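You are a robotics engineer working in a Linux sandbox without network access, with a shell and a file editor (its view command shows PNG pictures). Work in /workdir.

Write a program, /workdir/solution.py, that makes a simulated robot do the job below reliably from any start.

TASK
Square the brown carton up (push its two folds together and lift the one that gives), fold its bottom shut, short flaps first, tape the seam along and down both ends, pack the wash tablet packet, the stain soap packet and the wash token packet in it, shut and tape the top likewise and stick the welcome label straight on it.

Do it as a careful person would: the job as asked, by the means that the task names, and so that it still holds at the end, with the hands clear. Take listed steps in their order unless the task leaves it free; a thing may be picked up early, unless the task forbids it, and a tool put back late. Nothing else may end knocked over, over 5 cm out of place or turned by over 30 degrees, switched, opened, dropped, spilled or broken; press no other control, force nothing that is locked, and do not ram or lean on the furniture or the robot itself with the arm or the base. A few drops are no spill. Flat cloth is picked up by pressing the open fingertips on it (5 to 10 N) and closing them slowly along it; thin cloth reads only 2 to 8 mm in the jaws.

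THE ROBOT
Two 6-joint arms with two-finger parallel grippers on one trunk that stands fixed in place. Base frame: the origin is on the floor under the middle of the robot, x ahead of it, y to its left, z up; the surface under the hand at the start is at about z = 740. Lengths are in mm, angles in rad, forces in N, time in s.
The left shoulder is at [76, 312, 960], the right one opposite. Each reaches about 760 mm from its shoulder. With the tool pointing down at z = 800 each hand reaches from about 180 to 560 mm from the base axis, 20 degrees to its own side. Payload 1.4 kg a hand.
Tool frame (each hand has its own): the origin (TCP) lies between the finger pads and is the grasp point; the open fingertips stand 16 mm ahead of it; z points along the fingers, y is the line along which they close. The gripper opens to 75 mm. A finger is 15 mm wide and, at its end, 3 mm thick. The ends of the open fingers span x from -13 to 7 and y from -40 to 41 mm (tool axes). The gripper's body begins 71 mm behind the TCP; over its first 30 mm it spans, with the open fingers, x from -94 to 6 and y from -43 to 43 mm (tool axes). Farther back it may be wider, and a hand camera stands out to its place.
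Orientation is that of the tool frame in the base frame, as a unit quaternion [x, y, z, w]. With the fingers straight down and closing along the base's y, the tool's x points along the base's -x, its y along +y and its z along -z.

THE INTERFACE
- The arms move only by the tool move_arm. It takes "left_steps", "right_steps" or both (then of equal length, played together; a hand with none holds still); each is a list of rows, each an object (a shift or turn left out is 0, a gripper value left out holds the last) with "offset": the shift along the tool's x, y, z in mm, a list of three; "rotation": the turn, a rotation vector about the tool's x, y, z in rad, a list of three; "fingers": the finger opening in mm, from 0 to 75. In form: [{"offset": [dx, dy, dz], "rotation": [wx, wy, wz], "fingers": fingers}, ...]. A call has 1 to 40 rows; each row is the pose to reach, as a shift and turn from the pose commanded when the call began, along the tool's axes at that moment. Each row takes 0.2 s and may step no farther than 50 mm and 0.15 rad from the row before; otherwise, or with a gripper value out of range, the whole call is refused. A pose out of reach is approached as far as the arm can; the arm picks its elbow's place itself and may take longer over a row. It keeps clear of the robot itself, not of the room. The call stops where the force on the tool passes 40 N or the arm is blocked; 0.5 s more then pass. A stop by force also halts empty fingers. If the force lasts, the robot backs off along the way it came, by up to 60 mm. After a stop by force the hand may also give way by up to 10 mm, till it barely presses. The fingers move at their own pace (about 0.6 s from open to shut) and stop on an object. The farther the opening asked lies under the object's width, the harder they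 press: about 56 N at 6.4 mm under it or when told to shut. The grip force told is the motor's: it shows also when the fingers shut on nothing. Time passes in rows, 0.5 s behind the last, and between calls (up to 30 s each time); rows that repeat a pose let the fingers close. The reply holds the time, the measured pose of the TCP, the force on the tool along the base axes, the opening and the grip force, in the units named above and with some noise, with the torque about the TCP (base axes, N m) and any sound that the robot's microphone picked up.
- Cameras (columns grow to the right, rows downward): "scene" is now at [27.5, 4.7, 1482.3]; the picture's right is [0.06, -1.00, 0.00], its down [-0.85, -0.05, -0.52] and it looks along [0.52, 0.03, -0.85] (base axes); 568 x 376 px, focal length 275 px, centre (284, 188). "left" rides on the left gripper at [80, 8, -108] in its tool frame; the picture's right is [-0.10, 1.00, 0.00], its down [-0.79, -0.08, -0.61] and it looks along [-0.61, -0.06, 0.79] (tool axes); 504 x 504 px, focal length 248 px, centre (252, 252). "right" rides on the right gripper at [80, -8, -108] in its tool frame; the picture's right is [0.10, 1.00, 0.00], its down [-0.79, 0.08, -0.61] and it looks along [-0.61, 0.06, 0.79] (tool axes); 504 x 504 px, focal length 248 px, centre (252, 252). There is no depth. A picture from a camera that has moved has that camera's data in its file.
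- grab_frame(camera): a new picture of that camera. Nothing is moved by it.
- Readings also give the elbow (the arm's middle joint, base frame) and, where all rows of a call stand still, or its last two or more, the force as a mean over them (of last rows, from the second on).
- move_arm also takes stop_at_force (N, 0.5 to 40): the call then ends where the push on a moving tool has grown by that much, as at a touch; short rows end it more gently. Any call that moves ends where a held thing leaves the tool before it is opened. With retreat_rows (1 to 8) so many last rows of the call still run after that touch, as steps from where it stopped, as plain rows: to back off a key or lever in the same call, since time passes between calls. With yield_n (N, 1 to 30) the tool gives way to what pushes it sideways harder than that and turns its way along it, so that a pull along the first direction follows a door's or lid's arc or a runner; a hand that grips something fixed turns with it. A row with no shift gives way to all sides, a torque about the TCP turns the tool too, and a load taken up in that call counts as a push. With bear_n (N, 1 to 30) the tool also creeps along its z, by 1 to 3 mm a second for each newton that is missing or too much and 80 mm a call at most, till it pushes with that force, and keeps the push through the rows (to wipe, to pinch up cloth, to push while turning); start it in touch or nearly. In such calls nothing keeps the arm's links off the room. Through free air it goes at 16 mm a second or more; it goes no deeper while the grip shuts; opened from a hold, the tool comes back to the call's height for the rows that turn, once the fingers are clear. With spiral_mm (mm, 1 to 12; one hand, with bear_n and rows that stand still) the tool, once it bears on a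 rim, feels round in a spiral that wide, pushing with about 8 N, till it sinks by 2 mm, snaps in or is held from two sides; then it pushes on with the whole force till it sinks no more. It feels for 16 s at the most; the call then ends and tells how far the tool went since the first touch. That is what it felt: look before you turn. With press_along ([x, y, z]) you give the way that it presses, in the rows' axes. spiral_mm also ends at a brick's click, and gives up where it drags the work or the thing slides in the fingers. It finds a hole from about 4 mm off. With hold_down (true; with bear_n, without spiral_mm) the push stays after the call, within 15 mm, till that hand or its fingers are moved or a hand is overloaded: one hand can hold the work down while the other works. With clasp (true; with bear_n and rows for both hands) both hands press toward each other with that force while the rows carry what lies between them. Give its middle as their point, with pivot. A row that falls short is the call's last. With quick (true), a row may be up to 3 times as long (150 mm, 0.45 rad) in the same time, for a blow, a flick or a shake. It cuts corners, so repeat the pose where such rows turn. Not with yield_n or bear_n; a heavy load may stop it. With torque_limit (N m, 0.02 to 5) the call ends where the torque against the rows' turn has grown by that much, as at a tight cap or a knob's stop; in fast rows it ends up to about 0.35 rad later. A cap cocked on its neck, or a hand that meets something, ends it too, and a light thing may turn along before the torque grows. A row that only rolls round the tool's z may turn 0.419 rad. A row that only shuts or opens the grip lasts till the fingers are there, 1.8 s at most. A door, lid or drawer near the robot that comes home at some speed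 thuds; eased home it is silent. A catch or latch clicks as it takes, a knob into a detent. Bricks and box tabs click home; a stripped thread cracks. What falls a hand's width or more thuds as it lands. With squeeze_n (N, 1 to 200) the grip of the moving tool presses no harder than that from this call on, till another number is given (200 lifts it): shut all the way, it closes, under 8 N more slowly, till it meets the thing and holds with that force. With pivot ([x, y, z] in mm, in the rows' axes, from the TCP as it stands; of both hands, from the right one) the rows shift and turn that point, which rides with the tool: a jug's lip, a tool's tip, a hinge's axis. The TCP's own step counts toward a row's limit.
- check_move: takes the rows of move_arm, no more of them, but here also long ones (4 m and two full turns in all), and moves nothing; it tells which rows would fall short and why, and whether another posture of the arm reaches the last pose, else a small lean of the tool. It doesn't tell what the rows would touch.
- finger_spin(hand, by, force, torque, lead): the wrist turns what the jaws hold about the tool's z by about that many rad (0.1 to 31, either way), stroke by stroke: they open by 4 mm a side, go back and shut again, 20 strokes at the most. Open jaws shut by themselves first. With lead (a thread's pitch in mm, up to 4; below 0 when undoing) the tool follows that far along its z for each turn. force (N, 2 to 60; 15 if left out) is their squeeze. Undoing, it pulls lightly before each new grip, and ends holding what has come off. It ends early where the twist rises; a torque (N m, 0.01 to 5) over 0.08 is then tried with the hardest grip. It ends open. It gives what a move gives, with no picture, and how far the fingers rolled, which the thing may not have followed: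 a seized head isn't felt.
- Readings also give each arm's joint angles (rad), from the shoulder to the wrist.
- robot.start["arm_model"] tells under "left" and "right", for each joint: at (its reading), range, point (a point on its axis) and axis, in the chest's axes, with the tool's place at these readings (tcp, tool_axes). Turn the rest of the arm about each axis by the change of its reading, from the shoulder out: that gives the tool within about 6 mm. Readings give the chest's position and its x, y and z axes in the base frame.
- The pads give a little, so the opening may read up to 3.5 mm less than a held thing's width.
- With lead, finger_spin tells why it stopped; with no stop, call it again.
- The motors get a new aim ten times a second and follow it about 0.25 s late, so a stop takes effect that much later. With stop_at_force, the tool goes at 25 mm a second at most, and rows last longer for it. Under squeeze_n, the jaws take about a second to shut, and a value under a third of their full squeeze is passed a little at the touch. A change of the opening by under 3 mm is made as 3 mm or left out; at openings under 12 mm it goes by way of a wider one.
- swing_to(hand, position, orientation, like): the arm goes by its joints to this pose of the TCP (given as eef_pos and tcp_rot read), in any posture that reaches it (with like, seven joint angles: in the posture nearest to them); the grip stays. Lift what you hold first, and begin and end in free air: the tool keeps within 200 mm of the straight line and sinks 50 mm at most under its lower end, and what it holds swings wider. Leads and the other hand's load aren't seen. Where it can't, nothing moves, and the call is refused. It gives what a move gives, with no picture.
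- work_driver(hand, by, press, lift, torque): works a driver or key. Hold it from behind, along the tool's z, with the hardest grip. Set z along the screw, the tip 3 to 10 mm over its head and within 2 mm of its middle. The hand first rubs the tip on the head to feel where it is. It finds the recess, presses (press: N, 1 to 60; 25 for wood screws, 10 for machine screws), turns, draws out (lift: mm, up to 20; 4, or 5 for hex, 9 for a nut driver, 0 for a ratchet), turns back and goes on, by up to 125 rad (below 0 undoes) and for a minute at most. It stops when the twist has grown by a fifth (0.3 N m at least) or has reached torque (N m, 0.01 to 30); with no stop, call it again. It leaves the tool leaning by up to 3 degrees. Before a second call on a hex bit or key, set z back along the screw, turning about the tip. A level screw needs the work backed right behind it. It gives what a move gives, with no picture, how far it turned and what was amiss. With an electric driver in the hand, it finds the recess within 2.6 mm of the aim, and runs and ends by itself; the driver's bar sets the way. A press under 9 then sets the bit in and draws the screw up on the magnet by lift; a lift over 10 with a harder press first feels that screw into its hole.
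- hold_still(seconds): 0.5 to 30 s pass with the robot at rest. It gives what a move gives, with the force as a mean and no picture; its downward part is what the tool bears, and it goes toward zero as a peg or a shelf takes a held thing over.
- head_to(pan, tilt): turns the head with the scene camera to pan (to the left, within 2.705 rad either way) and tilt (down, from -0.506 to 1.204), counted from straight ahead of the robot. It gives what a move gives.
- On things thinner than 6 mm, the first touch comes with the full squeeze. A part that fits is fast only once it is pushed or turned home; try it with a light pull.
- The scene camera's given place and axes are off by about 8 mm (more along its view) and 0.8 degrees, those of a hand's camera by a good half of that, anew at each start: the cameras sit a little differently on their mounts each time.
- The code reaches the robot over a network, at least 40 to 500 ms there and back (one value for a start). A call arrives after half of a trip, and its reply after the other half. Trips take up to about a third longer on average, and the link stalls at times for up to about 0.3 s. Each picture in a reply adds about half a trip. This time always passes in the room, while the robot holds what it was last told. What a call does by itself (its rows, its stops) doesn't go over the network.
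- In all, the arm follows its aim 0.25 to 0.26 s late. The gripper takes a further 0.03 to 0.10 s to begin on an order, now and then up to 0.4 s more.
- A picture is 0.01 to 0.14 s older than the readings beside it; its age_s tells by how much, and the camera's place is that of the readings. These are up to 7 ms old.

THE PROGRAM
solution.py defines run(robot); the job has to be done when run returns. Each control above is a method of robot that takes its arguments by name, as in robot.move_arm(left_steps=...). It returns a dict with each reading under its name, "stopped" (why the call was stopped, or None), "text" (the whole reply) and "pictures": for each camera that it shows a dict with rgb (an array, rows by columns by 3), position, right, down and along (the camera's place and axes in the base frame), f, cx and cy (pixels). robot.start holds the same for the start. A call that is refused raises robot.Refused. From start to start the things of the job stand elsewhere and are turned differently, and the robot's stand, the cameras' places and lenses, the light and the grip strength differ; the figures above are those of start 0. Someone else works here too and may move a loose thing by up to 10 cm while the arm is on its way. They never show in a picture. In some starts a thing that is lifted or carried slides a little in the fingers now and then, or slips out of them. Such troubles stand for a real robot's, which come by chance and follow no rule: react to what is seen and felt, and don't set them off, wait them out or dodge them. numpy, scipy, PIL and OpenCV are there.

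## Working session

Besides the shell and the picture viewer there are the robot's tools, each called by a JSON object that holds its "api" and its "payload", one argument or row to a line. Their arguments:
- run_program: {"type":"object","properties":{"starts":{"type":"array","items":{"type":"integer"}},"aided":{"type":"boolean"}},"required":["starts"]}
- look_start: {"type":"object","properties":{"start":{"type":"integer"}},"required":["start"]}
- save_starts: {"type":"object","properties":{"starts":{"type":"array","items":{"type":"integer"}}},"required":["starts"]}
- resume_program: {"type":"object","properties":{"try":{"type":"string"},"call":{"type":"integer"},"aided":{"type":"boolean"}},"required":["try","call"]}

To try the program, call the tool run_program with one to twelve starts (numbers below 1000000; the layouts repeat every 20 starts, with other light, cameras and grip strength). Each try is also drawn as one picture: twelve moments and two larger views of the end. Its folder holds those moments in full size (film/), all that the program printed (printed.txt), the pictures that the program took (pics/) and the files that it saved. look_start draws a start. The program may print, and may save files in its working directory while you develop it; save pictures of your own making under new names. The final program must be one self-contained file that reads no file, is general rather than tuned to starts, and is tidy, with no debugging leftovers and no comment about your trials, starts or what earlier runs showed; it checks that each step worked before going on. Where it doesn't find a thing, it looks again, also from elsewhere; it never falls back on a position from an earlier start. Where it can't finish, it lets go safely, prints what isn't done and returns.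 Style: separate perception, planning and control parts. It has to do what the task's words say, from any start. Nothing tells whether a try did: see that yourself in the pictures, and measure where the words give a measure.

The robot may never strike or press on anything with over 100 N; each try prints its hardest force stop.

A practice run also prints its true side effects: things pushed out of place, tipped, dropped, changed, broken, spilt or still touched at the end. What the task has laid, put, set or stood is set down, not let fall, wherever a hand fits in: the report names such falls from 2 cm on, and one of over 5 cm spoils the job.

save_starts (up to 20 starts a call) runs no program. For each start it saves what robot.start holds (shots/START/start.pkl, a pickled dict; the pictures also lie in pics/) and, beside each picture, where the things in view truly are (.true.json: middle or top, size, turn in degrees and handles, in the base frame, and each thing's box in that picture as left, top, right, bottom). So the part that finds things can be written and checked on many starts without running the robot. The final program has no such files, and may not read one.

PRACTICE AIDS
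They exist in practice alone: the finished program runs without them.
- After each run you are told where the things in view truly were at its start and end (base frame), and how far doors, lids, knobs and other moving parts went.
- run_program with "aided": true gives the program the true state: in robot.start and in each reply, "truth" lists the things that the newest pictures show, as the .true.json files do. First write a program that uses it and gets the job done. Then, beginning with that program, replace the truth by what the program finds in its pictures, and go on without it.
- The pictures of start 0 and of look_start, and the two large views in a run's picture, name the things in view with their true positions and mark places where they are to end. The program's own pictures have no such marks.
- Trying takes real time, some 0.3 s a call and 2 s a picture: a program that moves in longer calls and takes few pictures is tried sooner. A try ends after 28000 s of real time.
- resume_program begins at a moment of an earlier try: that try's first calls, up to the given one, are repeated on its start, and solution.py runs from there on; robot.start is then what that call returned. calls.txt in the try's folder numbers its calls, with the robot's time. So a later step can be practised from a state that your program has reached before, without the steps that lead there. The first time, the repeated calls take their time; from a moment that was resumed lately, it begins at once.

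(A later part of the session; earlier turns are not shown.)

```bash
cd /workdir/src; cat a_geometry.py c_things.py d_outlines.py
```

```text
"""Make up a flat carton, pack three packets in it, tape it shut and label it.

The file has four parts: models (geometry, arms, things), perception, planning and control, and the job itself.
Lengths are in mm, forces in N; poses are 4 x 4 matrices in the base frame unless said otherwise.
"""
import contextlib
import copy
import functools
import itertools
import re

import cv2
import numpy as np
from scipy import ndimage, optimize
from scipy.spatial import ConvexHull, KDTree
from scipy.spatial.transform import Rotation

# ======================================================================================================================
# Models: geometry
# ======================================================================================================================

EX, EY, EZ = np.eye(3)
DEG = np.pi / 180
HERE = np.eye(4)


class Trouble(Exception):
    """A step could not be done."""


def unit(v):
    v = np.asarray(v, float)
    return v / np.linalg.norm(v, axis=-1, keepdims=True)


def wrap(angle, period=2 * np.pi):
    return (angle + period / 2) % period - period / 2


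def shift(x, y=None, z=None):
    """Pose that only shifts; takes one vector (or an array of them) or three numbers."""
    p = np.asarray(x, float) if y is None else np.stack(np.broadcast_arrays(x, y, z), -1)
    T = np.tile(np.eye(4), p.shape[:-1] + (1, 1))
    T[..., :3, 3] = p
    return T


def turn(axis, angle):
    """Pose that only turns, about an axis through the origin; the angle may be an array."""
    v = np.asarray(axis, float) * np.asarray(angle, float)[..., None]
    T = np.tile(np.eye(4), v.shape[:-1] + (1, 1))
    T[..., :3, :3] = Rotation.from_rotvec(v.reshape(-1, 3)).as_matrix().reshape(v.shape + (3,))
    return T


def frame(origin, z, x):
    """Pose with its z along z and its x as near to x as it can be."""
    z = unit(z)
    x = unit(x - z * np.sum(x * z, -1, keepdims=True))
    origin, x, z = np.broadcast_arrays(np.asarray(origin, float), x, z)
    T = shift(origin)
    T[..., :3, :3] = np.stack([x, np.cross(z, x), z], -1)
    return T


def flat_pose(x, y, z, yaw):
    return shift(x, y, z) @ turn(EZ, yaw)


def twist(x):
    """Pose from a shift and a rotation vector."""
    return shift(x[:3]) @ turn(x[3:6], 1.0)


def inv(T):
    return np.linalg.inv(T)


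def place(T):
    return T[..., :3, 3]


def yaw_of(T):
    return np.arctan2(T[..., 1, 0], T[..., 0, 0])


def moved_to(T, p):
    return shift(np.asarray(p, float) - place(T)) @ T


def carry(T, points):
    """Points given in the frame T, in the frame that T is given in."""
    points = np.asarray(points, float)
    if points.ndim == 1:
        return T[..., :3, :3] @ points + place(T)
    return points @ np.swapaxes(T[..., :3, :3], -1, -2) + T[..., None, :3, 3]


def rotvec(T):
    R = T[..., :3, :3]
    return Rotation.from_matrix(R.reshape(-1, 3, 3)).as_rotvec().reshape(R.shape[:-1])


def blend(A, B, u):
    """The poses at the fractions u of the straight way from A to B."""
    u = np.asarray(u, float)
    T = A @ turn(rotvec(inv(A) @ B), u)
    return moved_to(T, place(A) + u[..., None] * (place(B) - place(A)))


def gap_between(A, B):
    """Distance and angle between two poses."""
    return np.linalg.norm(place(A) - place(B), axis=-1), np.linalg.norm(rotvec(inv(A) @ B), axis=-1)


class Block:
    """A box-shaped solid with its middle at a pose."""

    def __init__(self, pose, size, name=""):
        self.pose, self.half, self.name = pose, np.asarray(size, float) / 2, name

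    def carried(self, T):
        return Block(T @ self.pose, 2 * self.half, self.name)

    def grown(self, by):
        return Block(self.pose, 2 * (self.half + by), self.name)

    def distance(self, points):
        d = np.abs((points - place(self.pose)) @ self.pose[:3, :3]) - self.half
        return np.linalg.norm(np.maximum(d, 0), axis=-1) + np.minimum(d.max(-1), 0)

    def corners(self):
        return carry(self.pose, np.array(list(itertools.product((-1, 1), repeat=3))) * self.half)

    def balls(self, spacing=25):
        """Rows of x, y, z, radius that sample the surface."""
        lines = [np.linspace(-h, h, int(2 * h / spacing) + 2) for h in self.half]
        p = np.stack(np.meshgrid(*lines), -1).reshape(-1, 3)
        p = p[(np.abs(p) > self.half - 1e-6).any(1)]
        return np.c_[carry(self.pose, p), np.zeros(len(p))]


def carry_balls(T, balls):
    p = carry(T, balls[:, :3])
    return np.concatenate([p, np.broadcast_to(balls[:, 3:], p.shape[:-1] + (1,))], -1)


# ======================================================================================================================
# Models: the things of the job
# ======================================================================================================================

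TABLE = 740.0
LONG, SHORT, BOARD, FLAP = 220.0, 150.0, 3.0, 75.0          # the carton's walls and flaps
LONG_HINGE, SHORT_HINGE = 50.7, 46.7                        # the flaps' creases, from the middle of the walls
ON_FLAPS, ON_BOTTOM = LONG_HINGE + FLAP + 0.7, LONG_HINGE + 2.0     # height of the middle of a standing carton
FLOOR = BOARD / 2 - SHORT_HINGE                             # its inside floor, from that middle


def carton_blocks(pose, corner=np.pi / 2, upper=0, lower=0):
    """Walls and flaps of the carton, whose frame has x along the seam and z along the tube.

    `corner` is the angle between its walls; `upper` and `lower` tell how far the flaps are folded in, going round
    from the long one at +y to the short one at +x.
    """
    c, s = SHORT / 2 * np.cos(corner), SHORT / 2 * np.sin(corner)
    folds = np.array([[-LONG / 2 - c, s, 0], [LONG / 2 - c, s, 0], [LONG / 2 + c, -s, 0], [-LONG / 2 + c, -s, 0]])
    blocks = []
    for i in range(4):
        a, b = folds[i], folds[(i + 1) % 4]
        length, hinge = np.linalg.norm(b - a), (LONG_HINGE, SHORT_HINGE)[i % 2]
        wall = pose @ frame((a + b) / 2, EZ, b - a) @ shift(0, BOARD / 2, 0)
        blocks.append(Block(wall, (length, BOARD, 2 * hinge), "wall"))
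        for up, angles, end in ((1, upper, "upper"), (-1, lower, "lower")):
            flap = wall @ shift(0, 0, up * hinge) @ turn(EX, up * np.resize(angles, 4)[i]) @ shift(0, 0, up * (FLAP / 2 + 0.7))
            blocks.append(Block(flap, (length - 6, BOARD, FLAP), end + " flap"))
    return blocks


ROBOT_BLOCKS = [Block(shift(0, 0, 725), (310, 870, 250), "trunk"), Block(shift(-55, 0, 1150), (100, 90, 700), "neck"),
                Block(shift(55, 300, 925), (100, 100, 160), "shoulder"), Block(shift(55, -300, 925), (100, 100, 160), "shoulder")]
TABLE_BLOCK = Block(shift(700, 0, TABLE - 50), (1100, 2000, 100), "table")


class Thing:
    """A thing that rests on the table: its visible blocks, their colours and the height of its frame."""
    doubt = ()          # how uncertain the numbers of its shape are, if it has any
    weight = width = 0.0

    def __init__(self, name, level, colours, parts, bulk=None, period=np.pi):
        self.name, self.level, self.colours, self.period = name, level, colours, period
        self.parts, self.bulk = parts, bulk or parts        # parts are fitted to pictures; bulk is kept clear of
        self.size = 2 * parts[0].half

    def outline(self, pose, change=()):
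        return [b.carried(pose) for b in self.parts]

    def blocks(self, pose):
        return [b.carried(pose) for b in self.bulk]

    def balls(self):
        return np.concatenate([b.balls(35) for b in self.bulk])

    def hull(self):
        """Balls that stand for it while it is carried."""
        return self.balls()

    def reshape(self, change):
        """Take over a change of shape that a fit has found."""


class Carton(Thing):
    """The carton. Its frame lies on the table under its middle, with x along the long walls."""
    name, level, colours, period = "carton", TABLE, ["card", "tape"], np.pi

    def __init__(self, stance="lying", corner=2, upper=0):
        self.stance = stance                                        # "lying", "on flaps" or "on bottom"
        self.shape = np.r_[corner, np.resize(upper, 4)] * DEG       # angle between the walls, folds of the upper flaps
        self.doubt = np.full(5, 1e-3)

    def expect(self, corner=None, long=None, short=None):
        """Note what angles a step should have left, each as (degrees, give or take)."""
        for where, told in (([0], corner), ([1, 3], long), ([2, 4], short)):
            if told:
                self.shape[where], self.doubt[where] = told[0] * DEG, told[1] * DEG

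    def middle(self, corner=None):
        """Its own frame (x along the seam, z along the tube) from the frame on the table."""
        if self.stance == "lying":
            return shift(0, 0, BOARD + SHORT / 2 * np.sin(self.shape[0] if corner is None else corner)) @ turn(EX, -np.pi / 2)
        return shift(0, 0, ON_FLAPS if self.stance == "on flaps" else ON_BOTTOM)

    def outline(self, pose, change=()):
        shape = self.shape + (change if len(change) else 0)
        return carton_blocks(pose @ self.middle(shape[0]), shape[0], shape[1:], np.pi / 2 * (self.stance == "on bottom"))

    def reshape(self, change):
        self.shape, self.doubt = self.shape + change, np.minimum(self.doubt, 3 * DEG)

    def flat(self):
        return self.shape[0] < 12 * DEG

    blocks = outline
    parts = bulk = property(lambda self: self.outline(np.eye(4)))


class Packet(Thing):
    weight, squeeze = 1.0, 14.0

    def __init__(self, name, colour, size):
        super().__init__(name, TABLE + size[2] / 2, [colour], [Block(np.eye(4), size)])
        self.width, self.opening = size[1], min(OPEN, size[1] + 22)


TABLETS, SOAP, TOKENS = PACKETS = [Packet("wash tablet packet", "blue", (88, 54, 36)), Packet("stain soap packet", "green", (84, 50, 30)),
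                                   Packet("wash token packet", "yellow", (62, 34, 30))]
LEAFLET = Thing("leaflet", TABLE, ["white"], [Block(turn(EY, 29.5 * DEG) @ shift(2, 0, 152), (4, 420, 304))], period=2 * np.pi)
LEAFLET.bulk = [Block(turn(EY, 29.5 * DEG) @ shift(30, 0, 152), (60, 420, 304))]

# The label's frame has y along its length, toward the back of the feeder over whose front it hangs.
LABEL = Thing("label", TABLE + 75, ["white"], [Block(np.eye(4), (76, 114, 0.6))])
FEEDER_BLOCK = Block(shift(0, 26, -38), (120, 118, 75))
LABEL.bulk = LABEL.parts + [FEEDER_BLOCK]
PEELED = Thing("peeled label", TABLE + ON_BOTTOM + LONG_HINGE + 2, ["white"], LABEL.parts)


class Gun(Thing):
    """The tape gun. Its frame lies at the middle of its outline: x toward the head, y toward the side of the roll."""
    weight, squeeze, width, opening = 4.7, 200.0, 22.0, 60.0

    def __init__(self):
        handle, roll = Block(shift(-92, -16, 0), (120, self.width, 30)), shift(35, 10, 0)
        rim = [Block(roll @ turn(EZ, k * np.pi / 6) @ shift(42, 0, 0), (20, 27, 48)) for k in range(12)]
        super().__init__("tape gun", TABLE + 29, ["tape", "red"], [handle, Block(roll, (68, 68, 44))] + rim,
                         [handle, Block(roll, (100, 100, 56)), Block(shift(110, -32, 0), (78, 60, 58))], 2 * np.pi)

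    def hull(self):
        return np.array([(x, -18, 0, 17) for x in (-140, -110, -80)]
                        + [(35 + 28 * np.cos(a), 10 + 28 * np.sin(a), 0, 30) for a in np.arange(8) * np.pi / 4]
                        + [(x, y, z, 14) for x, y in ((135, -48), (112, -24), (85, -40), (85, -5)) for z in (-15, 15)])


GUN, ROLLER, ROLLER_RADIUS = Gun(), np.array([135, -48, 0.0]), 12.0


# ======================================================================================================================
# Perception: fitting outlines to pictures
# ======================================================================================================================


def tone(rgb):
    """Brightness, redness and yellowness on scales that light and shade only shift."""
    r, g, b = np.moveaxis(np.log(rgb + 12), -1, 0)
    return np.stack([0.2 * (r + g + b), r - g, g - b], -1)


class View:
    """A picture, the pose of its camera (x right, y down, z along) and the robot's parts that may hide things."""

    def __init__(self, picture, pose, hiding):
        self.pose = pose
        self.hiding = hiding[np.linalg.norm(hiding[:, :3] - place(pose), axis=1) > hiding[:, 3] + 25]
        self.f, self.centre = picture["f"], np.array([picture["cx"], picture["cy"]]) - 0.5
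        self.raw = np.ascontiguousarray(picture["rgb"], np.uint8)
        self.rgb = cv2.GaussianBlur(self.raw.astype(np.float32), (0, 0), 0.7)
        self.size = np.array(self.rgb.shape[1::-1])

    def put(self, pose):
        """Correct the camera's pose."""
        self.hiding, self.pose = carry_balls(pose @ inv(self.pose), self.hiding), pose

    def project(self, points, pose=None):
        p = carry(inv(self.pose if pose is None else pose), points)
        return self.f * p[..., :2] / np.maximum(p[..., 2:], 1.0) + self.centre

    def rays(self, pixels):
        pixels = np.asarray(pixels, float)
        return np.concatenate([(pixels - self.centre) / self.f, np.ones_like(pixels[..., :1])], -1)

    def on_level(self, pixels, z):
        """Where the rays through pixels meet a level plane."""
        rays = self.rays(pixels) @ self.pose[:3, :3].T
        return place(self.pose) + rays * (z - self.pose[2, 3]) / np.minimum(rays[..., 2:], -1e-3)

    def tones(self):
        return tone(self.rgb)

    def hidden(self):
        """Mask of the pixels that the robot may cover."""
        mask = np.zeros(self.size[::-1], np.uint8)
        p = carry(inv(self.pose), self.hiding[:, :3])
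        for pixel, ball, radius in zip(self.project(self.hiding[:, :3]), p, self.hiding[:, 3]):
            if ball[2] > radius and np.abs(pixel).max() < 2000:
                size = self.f * radius / ball[2] * (np.linalg.norm(ball) / ball[2]) ** 0.5
                cv2.circle(mask, pixel.round().astype(int).tolist(), int(size), 1, -1)
        return mask > 0

    def sample(self, image, pixels):
        uv = np.asarray(pixels, np.float32).reshape(len(pixels), -1, 2)
        found = cv2.remap(np.asarray(image, np.float32), uv[..., 0], uv[..., 1], cv2.INTER_LINEAR, borderMode=cv2.BORDER_REPLICATE)
        return found.reshape(np.shape(pixels)[:-1] + image.shape[2:])

    def shows(self, points, blocks=(), pose=None, border=4):
        """Which points lie in the picture, hidden neither by the robot nor by the blocks."""
        pose = self.pose if pose is None else pose
        uv, eye = self.project(points, pose), place(pose)
        seen = ((uv > border) & (uv < self.size - border)).all(-1) & ((points - eye) @ pose[:3, 2] > 20)
        reach = np.linalg.norm(points - eye, axis=-1)
        balls = carry(pose @ inv(self.pose), self.hiding[:, :3]) - eye
        depth = unit(points - eye) @ balls.T
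        seen &= ~(((balls ** 2).sum(1) - depth ** 2 < self.hiding[:, 3] ** 2) & (depth > 0) & (depth < reach[:, None])).any(1)
        return seen & ~pierced(blocks, eye, points, 1 - 1.0 / reach)


def pierced(blocks, eye, points, until):
    """Which of the rays from the eye toward the points enter a block before the fraction `until` of their way."""
    hit = np.zeros(len(points), bool)
    for block in blocks:
        start, way = carry(inv(block.pose), eye), (points - eye) @ block.pose[:3, :3] + 1e-9
        half = np.maximum(block.half - 0.1, 0.05)
        a, b = (-half - start) / way, (half - start) / way
        enter, leave = np.minimum(a, b).max(1), np.maximum(a, b).min(1)
        hit |= (enter < leave) & (enter < until) & (leave > 0)
    return hit


def rim_points(block, eye, spacing):
    """Points on the edges that outline a block as seen from the eye, and the ways of those edges, in its own frame."""
    eye, points, ways = carry(inv(block.pose), eye), [], []
    for a in range(3):
        b, c = (a + 1) % 3, (a + 2) % 3
        count = int(2 * block.half[a] / spacing)
        for s, t in itertools.product((-1, 1), repeat=2):
            if count and (s * eye[b] > block.half[b]) != (t * eye[c] > block.half[c]):
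                p = np.zeros((count, 3))
                p[:, a] = (np.arange(count) + 0.5 - count / 2) * 2 * block.half[a] / count
                p[:, b], p[:, c] = s * block.half[b], t * block.half[c]
                points.append(p)
                ways.append(np.tile(np.eye(3)[a], (count, 1)))
    return (np.concatenate(points), np.concatenate(ways)) if points else (np.zeros((0, 3)),) * 2


class Outline:
    """Sample points on the visible edges of blocks in one view, and how edge-like the picture is across each."""

    def __init__(self, view, pose, blocks, behind, reach, spacing=6.0):
        self.view, eye = view, place(pose)
        rims = [rim_points(b, eye, max(4.0, spacing * np.linalg.norm(place(b.pose) - eye) / view.f)) for b in blocks]
        self.owner = np.concatenate([np.full(len(p), i) for i, (p, _) in enumerate(rims)])
        local, ways = (np.concatenate(part) for part in zip(*rims))
        self.local = local / np.array([b.half for b in blocks])[self.owner]
        poses = np.array([b.pose for b in blocks])[self.owner]
        points, ways = self.points(blocks), np.einsum("nij,nj->ni", poses[:, :3, :3], ways)
        out = unit(np.cross(points - eye, ways))
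        out *= np.sign(np.sum(out * (points - place(poses)), 1))[:, None]
        keep = view.shows(points, list(blocks) + list(behind) + ROBOT_BLOCKS[:1], pose)
        self.owner, self.local, points, ways, out = (a[keep] for a in (self.owner, self.local, points, ways, out))
        self.pixels = view.project(points, pose)
        along = unit(view.project(points + ways, pose) - self.pixels + 1e-9)
        self.normals = along[:, ::-1] * [1, -1]
        self.normals *= np.sign(np.sum(self.normals * (view.project(points + out, pose) - self.pixels), 1))[:, None]
        self.free = ~pierced(blocks, eye, points + 5 * out, 1.6)
        self.at = self.likely = np.zeros((0, 2 * reach + 1))
        if keep.any():
            steps = np.arange(-reach - 2, reach + 3)[:, None] * self.normals[:, None]
            rgb = np.mean([view.sample(view.rgb, (self.pixels + k * along)[:, None] + steps) for k in (-1.5, 0, 1.5)], 0)
            slope = np.linalg.norm(rgb[:, 2:] - rgb[:, :-2], axis=-1)
            before, here, after = slope[:, :-2], slope[:, 1:-1], slope[:, 2:]
            peak = (here >= before) & (here > after) & (here > 4)
            self.at = np.arange(-reach, reach + 1) + peak * (after - before) / (2 * np.maximum(2 * here - before - after, 1e-6))
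            inner, outer = tone(rgb[:, :-4]), tone(rgb[:, 4:])
            contrast = np.sum((inner - outer) ** 2, -1)
            self.likely = peak * contrast / (contrast + 0.2 ** 2)

    def points(self, blocks):
        poses, halves = np.array([b.pose for b in blocks])[self.owner], np.array([b.half for b in blocks])[self.owner]
        return np.einsum("nij,nj->ni", poses[:, :3, :3], self.local * halves) + place(poses)

    def offsets(self, blocks, pose):
        """How far the samples move across their edges when blocks and camera take other poses."""
        return np.sum((self.view.project(self.points(blocks), pose) - self.pixels) * self.normals, 1)


def fit_outline(views, model, spread, start=None, behind=(), rounds=4, tries=400):
    """Find the numbers x for which the edges of model(x) = (blocks, camera poses) lie on edges in the views.

    x is expected within `spread` of zero. Returns x, its information matrix and the share of the outline that was found.
    """
    spread = np.asarray(spread, float)
    x = np.zeros(len(spread)) if start is None else start / spread
    rng = np.random.default_rng(0)
    for n in range(rounds):
        searching = n == 0 and tries > 0
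        reach = 40 if searching else 12 if n == 1 else 6
        blocks, poses = model(x * spread)
        outlines = [Outline(v, T, blocks, behind, reach) for v, T in zip(views, poses)]
        likely, at = np.concatenate([o.likely for o in outlines]), np.concatenate([o.at for o in outlines])
        if len(at) < 8:
            return x * spread, np.diag(spread ** -2), 0.0
        weight = np.where(np.concatenate([o.free for o in outlines]), 1.0, 0.35)
        J = []
        for dx in 0.01 * np.eye(len(x)):
            blocks, poses = model((x + dx) * spread)
            J.append(100 * np.concatenate([o.offsets(blocks, T) for o, T in zip(outlines, poses)]))
        J = np.array(J).T
        best = np.argsort(-likely, 1)[:, :7 if searching else 3]
        likely, at = np.take_along_axis(likely, best, 1), np.take_along_axis(at, best, 1)
        steps = np.r_[np.zeros((1, len(x))), rng.normal(size=(tries if searching else 0, len(x))) - x]
        for blur in (6, 4, 3, 2, 1.5, 1) if searching else (3, 2, 1.2, 0.8, 0.8)[max(0, n - 1):]:
            for _ in range(3):
                miss = at - (steps @ J.T)[..., None]
                match = likely * np.exp(-0.5 * (miss / blur) ** 2)
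                share = match / (match.sum(-1, keepdims=True) + 0.15) * weight[:, None] / (4 * blur ** 2)
                H = (J.T * share.sum(-1)[:, None, :]) @ J + np.eye(len(x))
                pull = (share * miss).sum(-1) @ J - (x + steps)
                steps = steps + np.linalg.solve(H, pull[..., None])[..., 0]
            score = match.max(-1) @ weight - ((x + steps) ** 2).sum(1)
            order = np.argsort(-score)[:max(1, len(steps) // 3)]
            steps, H, match = steps[order], H[order], match[order]
        x = x + steps[0]
    found = np.sum((match[0].max(-1) > 0.15) & (weight == 1)) / max(8, np.sum(weight == 1))
    return x * spread, H[0] / np.outer(spread, spread), found
```

```bash
cd /workdir/src; cat e_calibration.py f_finders.py g_checks.py p_eyes.py
```

```text
# ======================================================================================================================
# Perception: calibrating arms and cameras against each other
# ======================================================================================================================

ARM_DOUBT = np.r_[12, 8, 5, 0.01, 0.012, 0.002, 0.02, 0.03, 0.04, 0.07, 0.04, 0.07, 4, 4, 4, 0.008, 0.008, 0.008]
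SCENE_DOUBT = np.r_[8, 8, 12, 0.015, 0.015, 0.015]


def told_pose(picture):
    return frame(picture["position"], np.array(picture["along"], float), np.array(picture["right"], float))


def adjusted(arm, errors):
    """The arm with other numbers for its base, its joints' zeros and its camera."""
    arm = copy.copy(arm)
    arm.base, arm.zero, arm.camera = arm.base @ twist(errors[:6]), arm.zero + errors[6:12], arm.camera @ twist(errors[12:])
    return arm


def features(view):
    """Rays (camera frame) and descriptors of the distinctive spots of a picture, leaving out the robot."""
    grey = cv2.cvtColor(view.raw, cv2.COLOR_RGB2GRAY)
    spots, words = cv2.SIFT_create(1500, contrastThreshold=0.02, enable_precise_upscale=True).detectAndCompute(
        grey, np.uint8(~view.hidden))
    if len(spots) < 2:
        return np.zeros((2, 3)), np.zeros((2, 128))
    return view.rays(np.array([s.pt for s in spots])), np.sqrt(words / words.sum(1, keepdims=True))


def shared_spots(views):
    """For every spot that two views have in common: the two views' numbers and the two rays."""
    found, rows = [features(view) for view in views], []
    for i, j in itertools.combinations(range(len(views)), 2):
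        if np.linalg.norm(place(views[i].pose) - place(views[j].pose)) > 50:
            alike = found[i][1] @ found[j][1].T
            second, first = np.sqrt(np.maximum(2 - 2 * np.partition(alike, -2, 1)[:, -2:], 0)).T
            mate = alike.argmax(1)
            for k in np.flatnonzero((first < 0.75 * second) & (alike.argmax(0)[mate] == np.arange(len(mate)))):
                rows.append((i, j, found[i][0][k], found[j][0][mate[k]]))
    return [np.array(column) for column in zip(*rows)]


def calibrate(scene_views, hand_views, postures):
    """Errors of the scene camera and of each arm that make the rays to all shared spots meet.

    `hand_views` and `postures` are lists by arm. Also returns the share of the spots that agree with the result.
    """
    arms = list(hand_views)
    views = scene_views + [view for arm in arms for view in hand_views[arm]]
    i, j, ray_i, ray_j = shared_spots(views)
    doubt = np.r_[SCENE_DOUBT, ARM_DOUBT, ARM_DOUBT]

    def misses(x):
        trial = [adjusted(arm, errors) for arm, errors in zip(arms, np.reshape(x[6:], (2, -1)))]
        poses = np.concatenate([[view.pose @ twist(x[:6]) for view in scene_views]]
                               + [new.pose(np.array(postures[arm])) @ new.camera for arm, new in zip(arms, trial)])
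        a, b = np.einsum("nij,nj->ni", poses[i, :3, :3], ray_i), np.einsum("nij,nj->ni", poses[j, :3, :3], ray_j)
        between = unit(place(poses[j]) - place(poses[i]))
        skew = np.sum(np.cross(between, unit(a)) * unit(b), 1)
        lever = np.hypot(np.linalg.norm(np.cross(between, unit(a)), axis=1), np.linalg.norm(np.cross(between, unit(b)), axis=1))
        return views[-1].f * skew / lever

    x = np.zeros(len(doubt))
    for scale in (25, 15, 10, 6, 4, 2.5, 1.5, 1, 0.7, 0.5, 0.5, 0.5, 0.5):
        miss = misses(x * doubt)
        J = np.array([(misses((x + dx) * doubt) - miss) / 1e-3 for dx in 1e-3 * np.eye(len(x))]).T
        weight = 0.05 / (scale ** 2 + miss ** 2)
        x = x - np.linalg.solve(J.T * weight @ J + np.eye(len(x)), J.T @ (weight * miss) + x)
    x = x * doubt
    return twist(x[:6]), dict(zip(arms, np.reshape(x[6:], (2, -1)))), np.mean(np.abs(miss) < 1.5)


# ======================================================================================================================
# Perception: finding the things
# ======================================================================================================================

COLOURS = {     # least and greatest brightness, redness and yellowness
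    "table": ((1.8, 0.42, -0.2), (2.7, 1.2, 0.14)), "card": ((2.2, -0.02, 0.15), (3.25, 0.25, 0.44)),
    "tape": ((2.2, 0.2, 0.47), (3.15, 0.75, 1.1)), "red": ((2.72, 0.55, -0.2), (3.2, 1.4, 0.2)),
    "white": ((3.05, -0.14, -0.14), (4, 0.09, 0.11)), "blue": ((1.8, -1.3, -1.4), (3.2, -0.28, -0.42)),
    "green": ((1.8, -1.5, 0.2), (3.2, -0.42, 1.1)), "yellow": ((2.3, -0.12, 0.72), (3.3, 0.17, 1.8))}


def coloured(view, colours):
    return np.any([cv2.inRange(view.tones, *COLOURS[c]) for c in colours], 0) & ~view.hidden


def patches(mask, bridge=1):
    """The pixels of each connected patch of a mask, largest first; gaps of some pixels are bridged."""
    labels, _ = ndimage.label(cv2.dilate(np.uint8(mask), np.ones((bridge, bridge))))
    labels *= mask
    sizes = np.bincount(labels.ravel())[1:]
    return [np.argwhere(labels == k + 1)[:, ::-1] for k in np.argsort(-sizes)[:12] if sizes[k] >= 12]


def filled(view, pixels, mask=None):
    """Mask of the convex hull of some pixels, drawn into a given mask or a new one."""
    mask = np.zeros(view.size[::-1], np.uint8) if mask is None else mask
    return cv2.fillConvexPoly(mask, cv2.convexHull(np.int32(8 * np.clip(pixels, -3000, 3000))), 1, shift=3)


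def silhouette(view, blocks):
    mask = np.zeros(view.size[::-1], np.uint8)
    for block in blocks:
        if (carry(inv(view.pose), block.corners())[:, 2] > 0).all():
            filled(view, view.project(block.corners()), mask)
    return mask > 0


def open_to_view(view, blocks):
    return ~view.hidden & ~silhouette(view, list(blocks) + ROBOT_BLOCKS[:1])


def find_table(view):
    """Corners of the part of the table top that the view shows."""
    found = patches(ndimage.binary_opening(coloured(view, ["table"]), iterations=2), 3)
    if not found or len(found[0]) < 4000:
        raise Trouble("the table is not in sight")
    return cv2.convexHull(np.float32(view.on_level(found[0], TABLE)[:, :2]))[:, 0]


def inside(table, points):
    """How far points lie within the table's rim."""
    rim = ConvexHull(table).equations
    return -(np.asarray(points)[..., :2] @ rim[:, :2].T + rim[:, 2]).max(-1)


def overlaid(view, thing, patch, known, yaw, level):
    """Share of overlap and pose of a thing that is shifted, at one yaw, until its silhouette covers a patch best."""
    def middle(mask):
        moments = cv2.moments(np.uint8(mask))
        return np.array([moments["m10"], moments["m01"]]) / max(moments["m00"], 1)

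    def drawn():
        return silhouette(view, thing.outline(pose)) & known

    centre = middle(patch)
    spot = view.on_level(centre, level)
    pose = flat_pose(*spot[:2], thing.level, yaw)
    for _ in range(2):
        mask = drawn()
        pose = shift(spot - view.on_level(middle(mask) if mask.any() else centre, level)) @ pose
    x, y, w, h = cv2.boundingRect(np.uint8(patch))
    reach, window = 2 + max(w, h) // 6, np.s_[max(0, y - h // 2):y + h + h // 2, max(0, x - w // 2):x + w + w // 2]
    shifts = np.moveaxis(np.mgrid[-reach:reach + 1, -reach:reach + 1][::-1], 0, -1)
    common = cv2.matchTemplate(np.pad(np.float32(patch[window]), reach), np.float32(drawn()[window]), cv2.TM_CCORR)
    best = np.unravel_index(np.argmax(common - 0.5 * np.sum(shifts ** 2, -1)), common.shape)
    pose = shift(view.on_level(centre + shifts[best], level) - spot) @ pose
    mask = drawn()
    return (mask & patch).sum() / (mask | patch).sum(), pose


def rough_poses(view, thing, table, behind=()):
    """Poses at which a thing's silhouette covers a patch of its colours, each with the share of overlap; best first."""
    corners = np.concatenate([b.corners() for b in thing.parts])
    top = thing.level + corners[:, 2].max()
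    space = np.array([(x, y, z) for x, y in table for z in (TABLE, top)])
    mask = coloured(view, thing.colours)
    if np.all(carry(inv(view.pose), space)[:, 2] > 0):
        mask &= filled(view, view.project(space)) > 0
    known = open_to_view(view, behind)
    scale = view.f / (view.pose[2, 3] - top + 100)
    if thing in PACKETS:
        near = ndimage.distance_transform_edt(~mask) < 8 * scale + 1
        for pixels in patches(coloured(view, ["white"])):
            if len(pixels) < 5000 * scale ** 2 and near[pixels[:, 1], pixels[:, 0]].mean() > 0.1:
                mask[pixels[:, 1], pixels[:, 0]] = True
    found = []
    for pixels in patches(mask & known, 2 + int(scale * (20 if thing is GUN else 6 if thing in PACKETS else 0)))[:4]:
        patch = filled(view, pixels) > 0
        if len(thing.parts) > 1:
            patch[:] = False
            patch[pixels[:, 1], pixels[:, 0]] = True
        patch &= known
        tried = [overlaid(view, thing, patch, known, yaw, (thing.level + top) / 2) for yaw in np.arange(0, thing.period - 1e-3, 7.5 * DEG)]
        scores = np.array([score for score, _ in tried])
        found += [tried[k] for k in np.flatnonzero((scores >= np.roll(scores, 1)) & (scores > np.roll(scores, -1)))]
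    return sorted([f for f in found if inside(table, place(f[1])) > -30], key=lambda f: -f[0])


def slid(pose, x):
    """A pose shifted over the table by x[0], x[1] and turned about the vertical through it by x[2]."""
    return moved_to(turn(EZ, x[2]) @ pose, place(pose) + [x[0], x[1], 0])


def refine(views, thing, pose, behind=()):
    """Fit a thing's outline to the views, from a pose nearby. Returns a mark up to 2, the pose and the change of shape."""
    cameras = [view.pose for view in views]
    x, _, share = fit_outline(views, lambda x: (thing.outline(slid(pose, x), x[3:]), cameras), np.r_[8, 8, 0.12, thing.doubt],
                              None, behind, tries=150)
    right, seen = 0, 1
    for view in views:
        drawn = silhouette(view, thing.outline(slid(pose, x), x[3:])) & open_to_view(view, behind)
        right, seen = right + np.sum(drawn & ~coloured(view, ["table"])), seen + drawn.sum()
    return share + right / seen, slid(pose, x), x[3:]


def sighted(view, thing, pose):
    """A thing's pose as a hand's camera sees it from close by, or None. Its height is left free to take up the hand's own error."""
    def moved(x):
        return shift(0, 0, x[3]) @ slid(pose, x)

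    x, _, share = fit_outline([view], lambda x: (thing.outline(moved(x)), [view.pose]), [8, 8, 0.1, 6], tries=200)
    return moved(x) if share > 0.8 else None


def find(views, thing, table, behind=(), last=None):
    """Pose, change of shape and mark of a thing, which is sought by its colours and where it was last; None if not seen."""
    guesses = []
    if last is not None:
        spots = carry(last, thing.balls()[:, :3])
        views = sorted(views, key=lambda view: -view.shows(spots, behind).mean().round(1))
        guesses.append(last)
    rough = rough_poses(views[0], thing, table, behind)
    for overlap, pose in rough[:3]:
        if last is not None:
            pose = pose @ turn(EZ, wrap(yaw_of(pose) - yaw_of(last), thing.period) - yaw_of(pose) + yaw_of(last))
        elif isinstance(thing, Carton):
            pose = bottom_first(views[0], pose)
        elif thing is LABEL and pose[0, 1] < 0:
            pose = pose @ turn(EZ, np.pi)
        if overlap > max(0.3, rough[0][0] - 0.12) and not any(np.less(gap_between(pose, g), (12, 0.15)).all() for g in guesses):
            guesses.append(pose)
    fits = [refine(views, thing, pose, behind) for pose in guesses]
    mark, pose, change = max(fits, key=lambda fit: fit[0] + 0.1 * (last is not None and fit is fits[0]), default=(0, 0, 0))
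    return (pose, change, mark) if mark > 1.35 else None


def bottom_first(view, flat):
    """The flat carton's pose with x toward the fold that gives: its top layer is slit a short wall's width from the other."""
    def slit_darkness(pose):
        points = carry(pose, [((SHORT - LONG) / 2 + dx, y, 9) for dx in range(-14, 15, 2) for y in (-110, -90, -70, 70, 90, 110)])
        tones = tone(view.sample(view.rgb, view.project(points)))[:, 0].reshape(-1, 6)
        return (np.median(tones, 0) - tones.min(0)) @ view.shows(points, ROBOT_BLOCKS).reshape(-1, 6).all(0)
    return max((flat, flat @ turn(EZ, np.pi)), key=slit_darkness)


def level_frame(scene_view, hand_views, poses):
    """Settle heights and slopes, which rays alone leave open, by the things that lie on the table.

    Returns a correction of all poses, a further one of the scene camera, and the things' poses.
    """
    things, middle = list(poses), shift(450, 0, TABLE)

    def unpack(x):
        common = middle @ twist(np.r_[0, 0, x[:3], 0]) @ inv(middle)
        return common, twist(x[3:9]), {t: slid(poses[t], d) for t, d in zip(things, x[9:].reshape(-1, 3))}

    def model(x, count):
        common, camera, placed = unpack(x)
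        cameras = [common @ v.pose for v in hand_views] + [common @ scene_view.pose @ camera]
        return [b for t in things for b in t.outline(placed[t])], cameras[:count]

    def together(y):
        return np.r_[y[:3], np.zeros(6), np.tile([y[3], y[4], 0], len(things))]

    rough, _, _ = fit_outline(hand_views, lambda y: model(together(y), len(hand_views)), [8, 0.015, 0.015, 5, 5], rounds=2, tries=100)
    spread = np.r_[8, 0.015, 0.015, 5, 5, 8, 0.01, 0.01, 0.01, np.tile([8, 8, 0.1], len(things))]
    x, _, _ = fit_outline(hand_views + [scene_view], lambda x: model(x, None), spread, together(rough), rounds=4, tries=30)
    return unpack(x)


# ======================================================================================================================
# Perception: telling whether a step has worked
# ======================================================================================================================


def colour_share(views, points, colours, behind=()):
    """Of the points that the views show, the share that has one of some colours; 0 if they show hardly any."""
    found = np.concatenate([view.sample(coloured(view, colours), view.project(points))[view.shows(points, behind)] for view in views])
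    return found.mean() if len(found) > len(points) / 5 else 0.0


def gone(view, thing, pose, behind):
    """Whether bare table shows where a thing should be."""
    drawn = silhouette(view, thing.outline(pose)) & open_to_view(view, behind)
    return drawn.sum() > 40 and coloured(view, ["table"])[drawn].mean() > 0.4


def likeliest(view, cartons, table, behind):
    """Of some shapes that the carton may have, the one whose silhouette fits the view best."""
    return max(cartons, key=lambda carton: max((overlap for overlap, _ in rough_poses(view, carton, table, behind)), default=0))


def short_flaps_in(view, middle):
    """Whether both short flaps lie level, bright against the dark gap between them. `middle` has its y away from the camera."""
    def brightness(xs):
        points = carry(middle, [(x, y, SHORT_HINGE) for x in xs for y in (12, 22, 32, 42)])
        return np.median(view.sample(view.tones, view.project(points))[:, 0])

    return all(brightness(end * np.array([50, 58, 66])) - brightness(end * np.array([8, 14, 20])) > 0.25 for end in (1, -1))


def long_flap_fold(views, carton, pose, flap, behind):
    """The angle by which a long flap of the standing carton is folded in, judged by where its rim shows best."""
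    def support(angle):
        blocks = carton.outline(pose, (angle - carton.shape[flap]) * np.eye(5)[flap])
        own = blocks.pop(3 * flap - 2)
        rims = [Outline(view, view.pose, [own], blocks + behind, 3) for view in views]
        return sum((rim.likely.max(1) - 0.25) @ (rim.local[:, 2] > -0.4) for rim in rims)

    return max(np.arange(-12, 93, 4) * DEG, key=support)


def seam_taped(views, middle):
    """Whether tape lies on both long flaps all along the seam."""
    return all(colour_share(views, carry(middle, [(x, y, LONG_HINGE + 2) for x in np.linspace(-95, 95, 20)]), ["tape"]) > 0.8 for y in (-8, 8))


def shows_inside(view, packet, middle):
    """Whether a packet's colour shows through the mouth of the open carton."""
    mouth = silhouette(view, [Block(middle @ shift(0, 0, SHORT_HINGE), (LONG, SHORT, 1))])
    return np.sum(mouth & coloured(view, packet.colours)) > 60


class Eyes:
    """Takes the pictures that perception needs and keeps the scene up to date."""

    def __init__(self, control, carton):
        self.control, self.scene, self.carton = control, control.scene, carton
        self.views = []         # those of the latest glance

    def survey(self):
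        """Look at the table from many postures, calibrate the arms and cameras by that, and find all things."""
        control, scene = self.control, self.scene
        self.stand_back(rest_pose, OPEN)
        control.note(control.robot.head_to(pan=0, tilt=1.05))
        overview = control.view()
        hand_views, postures = {arm: [] for arm in control.arms}, {arm: [] for arm in control.arms}
        for arm in control.arms:
            for q in survey_postures(arm, scene):
                control.travel(arm, arm.pose(q))
                hand_views[arm].append(control.view(arm))
                postures[arm].append(arm.q)
            control.travel(arm, rest_pose(arm))
        camera, errors, agreement = calibrate([overview], hand_views, postures)
        if agreement < 0.25:
            raise Trouble("the cameras' pictures do not agree with each other")
        overview.put(overview.pose @ camera)
        for arm in control.arms:
            vars(arm).update(vars(adjusted(arm, errors[arm])))
            for view, q in zip(hand_views[arm], postures[arm]):
                view.put(arm.pose(q) @ arm.camera)
        views = hand_views[control.left] + hand_views[control.right]
        scene.table = find_table(overview)
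        marks = {thing: find([overview], thing, scene.table) for thing in [self.carton] + PACKETS}
        common, camera, _ = level_frame(overview, views, {thing: found[0] for thing, found in marks.items() if found})
        for arm in control.arms:
            arm.base = common @ arm.base
        for view in views:
            view.put(common @ view.pose)
        overview.put(common @ overview.pose @ camera)
        control.scene_camera, scene.table = overview.pose, find_table(overview)
        scene.unseen = scene.sides(scene.table[:, 1].min(), scene.table[:, 1].max())
        for thing in [LEAFLET, LABEL, GUN, self.carton] + PACKETS:
            if not any(self.update(thing, [first] + [v for v in [overview] + views if v is not first]) for first in [overview] + views):
                raise Trouble("the %s is not to be found" % thing.name)

    def stand_back(self, where, opening=None):
        """Take both hands to their places; the higher one goes first, unless the other is in its way."""
        first, second = sorted(self.control.arms, key=lambda arm: -arm.tip()[2])
        for arm, excuses in ((first, [Trouble]), (second, []), (first, [])):
            if np.linalg.norm(place(where(arm)) - place(arm.pose())) > 40:
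                with contextlib.suppress(*excuses):
                    self.control.travel(arm, where(arm), None if arm.holding else opening)

    def update(self, thing, views):
        """Fit one thing to the views. False if they do not show it."""
        scene = self.scene
        found = find(views, thing, scene.table, scene.outlines([thing]), scene.poses.get(thing))
        if found:
            scene.poses[thing] = found[0]
            thing.reshape(found[1])
        return bool(found)

    def glance(self, thing, arms):
        """Look for a thing with the scene camera and with some hands, as they stand."""
        self.views = [self.control.view()] + [self.control.view(arm) for arm in arms]
        return self.update(thing, self.views)

    def review(self):
        """Find anew the small things that are no longer where they were seen last. Returns them."""
        scene, view = self.scene, self.control.view()
        moved = [thing for thing in PACKETS + [GUN] if thing in scene.poses and gone(view, thing, scene.poses[thing], scene.outlines([thing]))]
        for thing in moved:
            self.locate(thing)
        return moved

    def confirm(self, thing, arms):
        """Look again at a thing that has just been handled."""
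        if not self.glance(thing, arms):
            self.locate(thing)

    def locate(self, thing):
        """Get the arms out of the way and find a thing; look from other places if that fails."""
        arms = [arm for arm in self.control.arms if not arm.holding]
        for where in (watch_pose, rest_pose) if thing is self.carton else (rest_pose, watch_pose):
            self.stand_back(where)
            if self.glance(thing, arms if where is watch_pose else []):
                return self.scene.poses[thing]
        for arm in arms:
            for q in survey_postures(arm, self.scene, 3):
                self.control.travel(arm, arm.pose(q))
                if self.glance(thing, [arm]):
                    return self.scene.poses[thing]
            self.control.travel(arm, rest_pose(arm))
        raise Trouble("the %s is not to be found" % thing.name)
```

```bash
cd /workdir; sed -n 1,60p runs/092_start15/log.txt | cut -c1-200; cat dev/base.py
```

```text
==== STEP find the things #0
   #2 t3 l [ 390  424 1102] lag [ 0 -1 -1] F [ 1 -1  0] w 74.9 m0.53
      box [ 445 -105  -90] z747 tilt0 up90 W2 
   #4 t6 r [ 390 -425 1103] lag [0 0 0] F [0 1 1] w 74.9 m0.53
   #7 t11 l [313  48 924] lag [ 1 -1  1] F [-1  1  0] w 74.9 m0.40
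   #9 t13 l [420 169 927] lag [-1  1  0] F [-3 -1 -1] w 74.9 m0.48
   #11 t15 l [ 393  113 1031] lag [ 1  0 -2] F [-1  0 -2] w 74.9 m0.33
   #13 t18 l [317  22 947] lag [1 1 2] F [ 1 -2  0] w 74.9 m0.63
   #15 t20 l [350  90 913] lag [ 0 -1 -1] F [ 3 -2  1] w 74.9 m0.76
   #17 t22 l [ 296   95 1003] lag [-1  0 -1] F [ 2 -1  1] w 74.9 m0.47
   #19 t24 l [384 263 945] lag [ 0 -1  0] F [ 2  0 -1] w 74.9 m0.79
   #21 t28 l [336  44 958] lag [-1  0 -1] F [1 3 0] w 74.9 m0.60
   #23 t30 l [290 105 957] lag [ 0 -2  1] F [ 0 -2  1] w 74.9 m0.64
   #25 t32 l [426 164 984] lag [ 0 -1 -3] F [1 0 2] w 74.9 m0.34
   #27 t37 l [ 390  424 1102] lag [ 0 -1 -1] F [ 1 -1 -1] w 74.9 m0.53
   #28 t41 r [ 428 -168  986] lag [ 2 -2  0] F [2 0 2] w 74.9 m0.33
   #30 t43 r [ 291 -109  955] lag [ 1 -2 -1] F [ 0 -3 -1] w 74.9 m0.64
   #32 t46 r [339 -45 958] lag [2 0 0] F [1 2 0] w 74.9 m0.60
   #34 t49 r [ 385 -265  947] lag [ 1 -1  1] F [2 0 1] w 74.9 m0.79
   #36 t51 r [ 297  -95 1006] lag [-1  0  2] F [-3 -1 -2] w 74.9 m0.47
      box [ 445 -105  -90] z746 tilt0 up90 W2 
   #38 t53 r [350 -91 914] lag [0 0 0] F [1 1 1] w 74.9 m0.75
      box [ 445 -105  -90] z747 tilt0 up90 W2 
   #40 t55 r [315 -22 945] lag [-1 -1 -1] F [-1 -4 -1] w 74.9 m0.64
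   #42 t58 r [ 393 -115 1029] lag [ 1 -2 -4] F [-2  1 -2] w 74.9 m0.33
   #44 t61 r [ 421 -168  929] lag [1 0 1] F [ 0 -1  1] w 74.9 m0.49
   #46 t63 r [313 -48 924] lag [1 1 1] F [2 1 1] w 74.9 m0.40
   #48 t66 r [ 389 -427 1099] lag [-1 -2 -4] F [1 1 0] w 74.9 m0.54
SEE #48 leaflet 1.76 [686 -47  -1] err [-1.4  3.2 -0.7]
SEE #48 label 1.70 [ 531 -385  -90] err [-9.2 -0.4  0.5]
SEE #48 tape gun 1.76 [ 518 -543  136] err [ 63.5  -5.  138. ]
SEE #48 carton 1.90 [ 442 -103  -90] [2 0 0 0 0] err [-2.9  1.9 -0.1] z746 W2 
SEE #48 wash tablet packet 1.88 [620 132 168] err [-3.   1.9  0.6]
SEE #48 stain soap packet 1.90 [614 260 124] err [-2.5  2.5  0.2]
SEE #48 wash token packet 1.87 [630  39  97] err [-2.8  1.2  0.4]
CK 1-find 49
   cpu 12
==== STEP make room #49
STEP park stain soap packet
STEP carry_low left stain soap packet 
   #50 t90 l [610 263 808] lag [-4  3  0] F [-6 -1  0] w 72.0 m0.37
SEE #52 stain soap packet 2.00 [613 260 124] err [-3.   2.1  0. ]
   #53 t93 l [614 261 750] lag [1 1 2] F [-5  0  2] w 72.0 m0.39
   #54 t93 l [612 260 747] lag [0 1 1] F [-2 -1  0] w 72.0 m0.38
   #55 t94 l [613 259 747] lag [0 1 0] F [0 0 1] w 72.0 m0.38
   #56 t96 l [613 260 747] lag [-1  1 -1] F [-6 -2  1] w 49.9 m0.38
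   #57 t99 l [499 299 757] lag [-1  0 -3] F [ 3  2 -3] w 49.9 m0.69
      held err [ 4.3 -3.6 -1.6] yaw 124.0 tilt 1
   #58 t100 l [501 299 750] lag [ 1 -1  2] F [ 2  1 -2] w 49.9 m0.70
      held err [ 4.  -0.9 -0.5] yaw 124.0 tilt 1
   #59 t102 l [499 299 747] lag [ 3 -2  4] F [-2  0  1] w 49.9 m0.70
   #60 t103 l [499 300 747] lag [ 3 -1  4] F [0 0 1] w 71.7 m0.70
   #61 t105 l [498 299 804] lag [-2 -1 -3] F [-1 -2 -1] w 71.7 m0.68
SEE #63 stain soap packet 2.00 [500 302 124] err [-2.8  4.8  0.4]
STEP park wash tablet packet
STEP carry_low left wash tablet packet 
   #64 t108 l [620 133 814] lag [0 1 0] F [-5  2  0] w 74.9 m0.48
SEE #66 wash tablet packet 1.98 [620 133 168] err [-3.2  2.7  0.7]
   #67 t110 l [622 132 760] lag [ 2 -1  6] F [ 0 -1  0] w 74.9 m0.50
   #68 t111 l [620 133 752] lag [ 2 -1  4] F [0 0 0] w 74.9 m0.50
import glob,sys,pickle
exec(''.join(open(f).read() for f in sorted(glob.glob('/workdir/src/[a-y]_*.py')))+open('/workdir/dev/dbg.py').read()); DRY[0]=True
def draw(view,blocks,behind=(),k=1,col=(0,255,0),im=None):
    if im is None: im=cv2.resize(view.raw[...,::-1],None,fx=k,fy=k,interpolation=cv2.INTER_CUBIC)
    o=Outline(view,view.pose,blocks,behind,2,spacing=4)
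    for p,f in zip(o.pixels,o.free): cv2.circle(im,tuple(((p+.5)*k-.5).round().astype(int).tolist()),1 if k>1.5 else 0,col if f else (255,0,255),-1)
    return im
def mont(I,cols,f='/tmp/a.png'):
    h=max(i.shape[0] for i in I); w=max(i.shape[1] for i in I); I=[np.pad(i,((0,h-i.shape[0]),(0,w-i.shape[1]),(0,0))) for i in I]; I+=[I[0]*0]*(-len(I)%cols)
    cv2.imwrite(f,np.vstack([np.hstack(I[i:i+cols]) for i in range(0,len(I),cols)]))
def survey_data(st):
    d=pickle.load(open(sorted(glob.glob(f'/workdir/runs/*_start{st}/data.pkl'))[-1],'rb')); arms=[Arm('left'),Arm('right')]
    for a in arms: a.camera=d['mount'][a.name]
    d['truth']={**tdict(__import__('lay').truth(st).values()),**d['truth']}
    return d,arms
def views_of(d,arms,cam=np.eye(4)):
    V={'scene':[],'left':[],'right':[]}
    for s in d['shots']:
        for a in arms: a.q=s['q'][a.name]
        a=[a for a in arms if a.name==s['cam']]
        V[s['cam']].append(View(s['pic'],a[0].pose()@a[0].camera if a else told_pose(s['pic'])@cam,np.concatenate([a.hiding() for a in arms])))
    return V
def true_blocks(t):
    T,W,_=carton_from_truth(t)
    return carton_blocks(T,W*DEG)+[Block(true_pose(v),v['size'],n) for n,v in t.items() if 'packet' in n]
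import json
def pic(f):
    d=json.load(open(f.replace('.png','.json'))); d=d.get('camera',d) if isinstance(d.get('camera'),dict) else d
    return dict(d,rgb=cv2.imread(f)[...,::-1])
def view_of(job,f):
    c=job.control; p=pic(f); n=f.split('_')[-1][:-4]
    if n=='scene': return View(p,c.scene_camera,np.concatenate([a.hiding() for a in c.arms]))
    a=getattr(c,n); a.q=c.nominal[a].joints(told_pose(p)@inv(c.nominal[a].camera))
    return View(p,a.pose()@a.camera,np.concatenate([a.hiding() for a in c.arms]))
def ck_views(f):
    """job and the last views (scene, hands) taken with the arms as they stand at a checkpoint"""
    job=load_job(f,None)[0]; d=os.path.dirname(f); n=int(f.rsplit('_',1)[1][:-4]); c=job.control
    F=sorted(glob.glob(d+'/pics/*.png'),key=lambda s:int(os.path.basename(s).split('_')[0]))
    calls=[int(l.split()[0]) for l in open(d+'/calls.txt') if 'grab_frame' in l]; calls=calls[-len(F):]
    F=[p for p,k in zip(F[-len(calls):],calls) if k<=n]; i=max(k for k,p in enumerate(F) if 'scene' in p)
    V=[view_of(job,p) for p in F[i:][::-1]][::-1]
    return job,V
```

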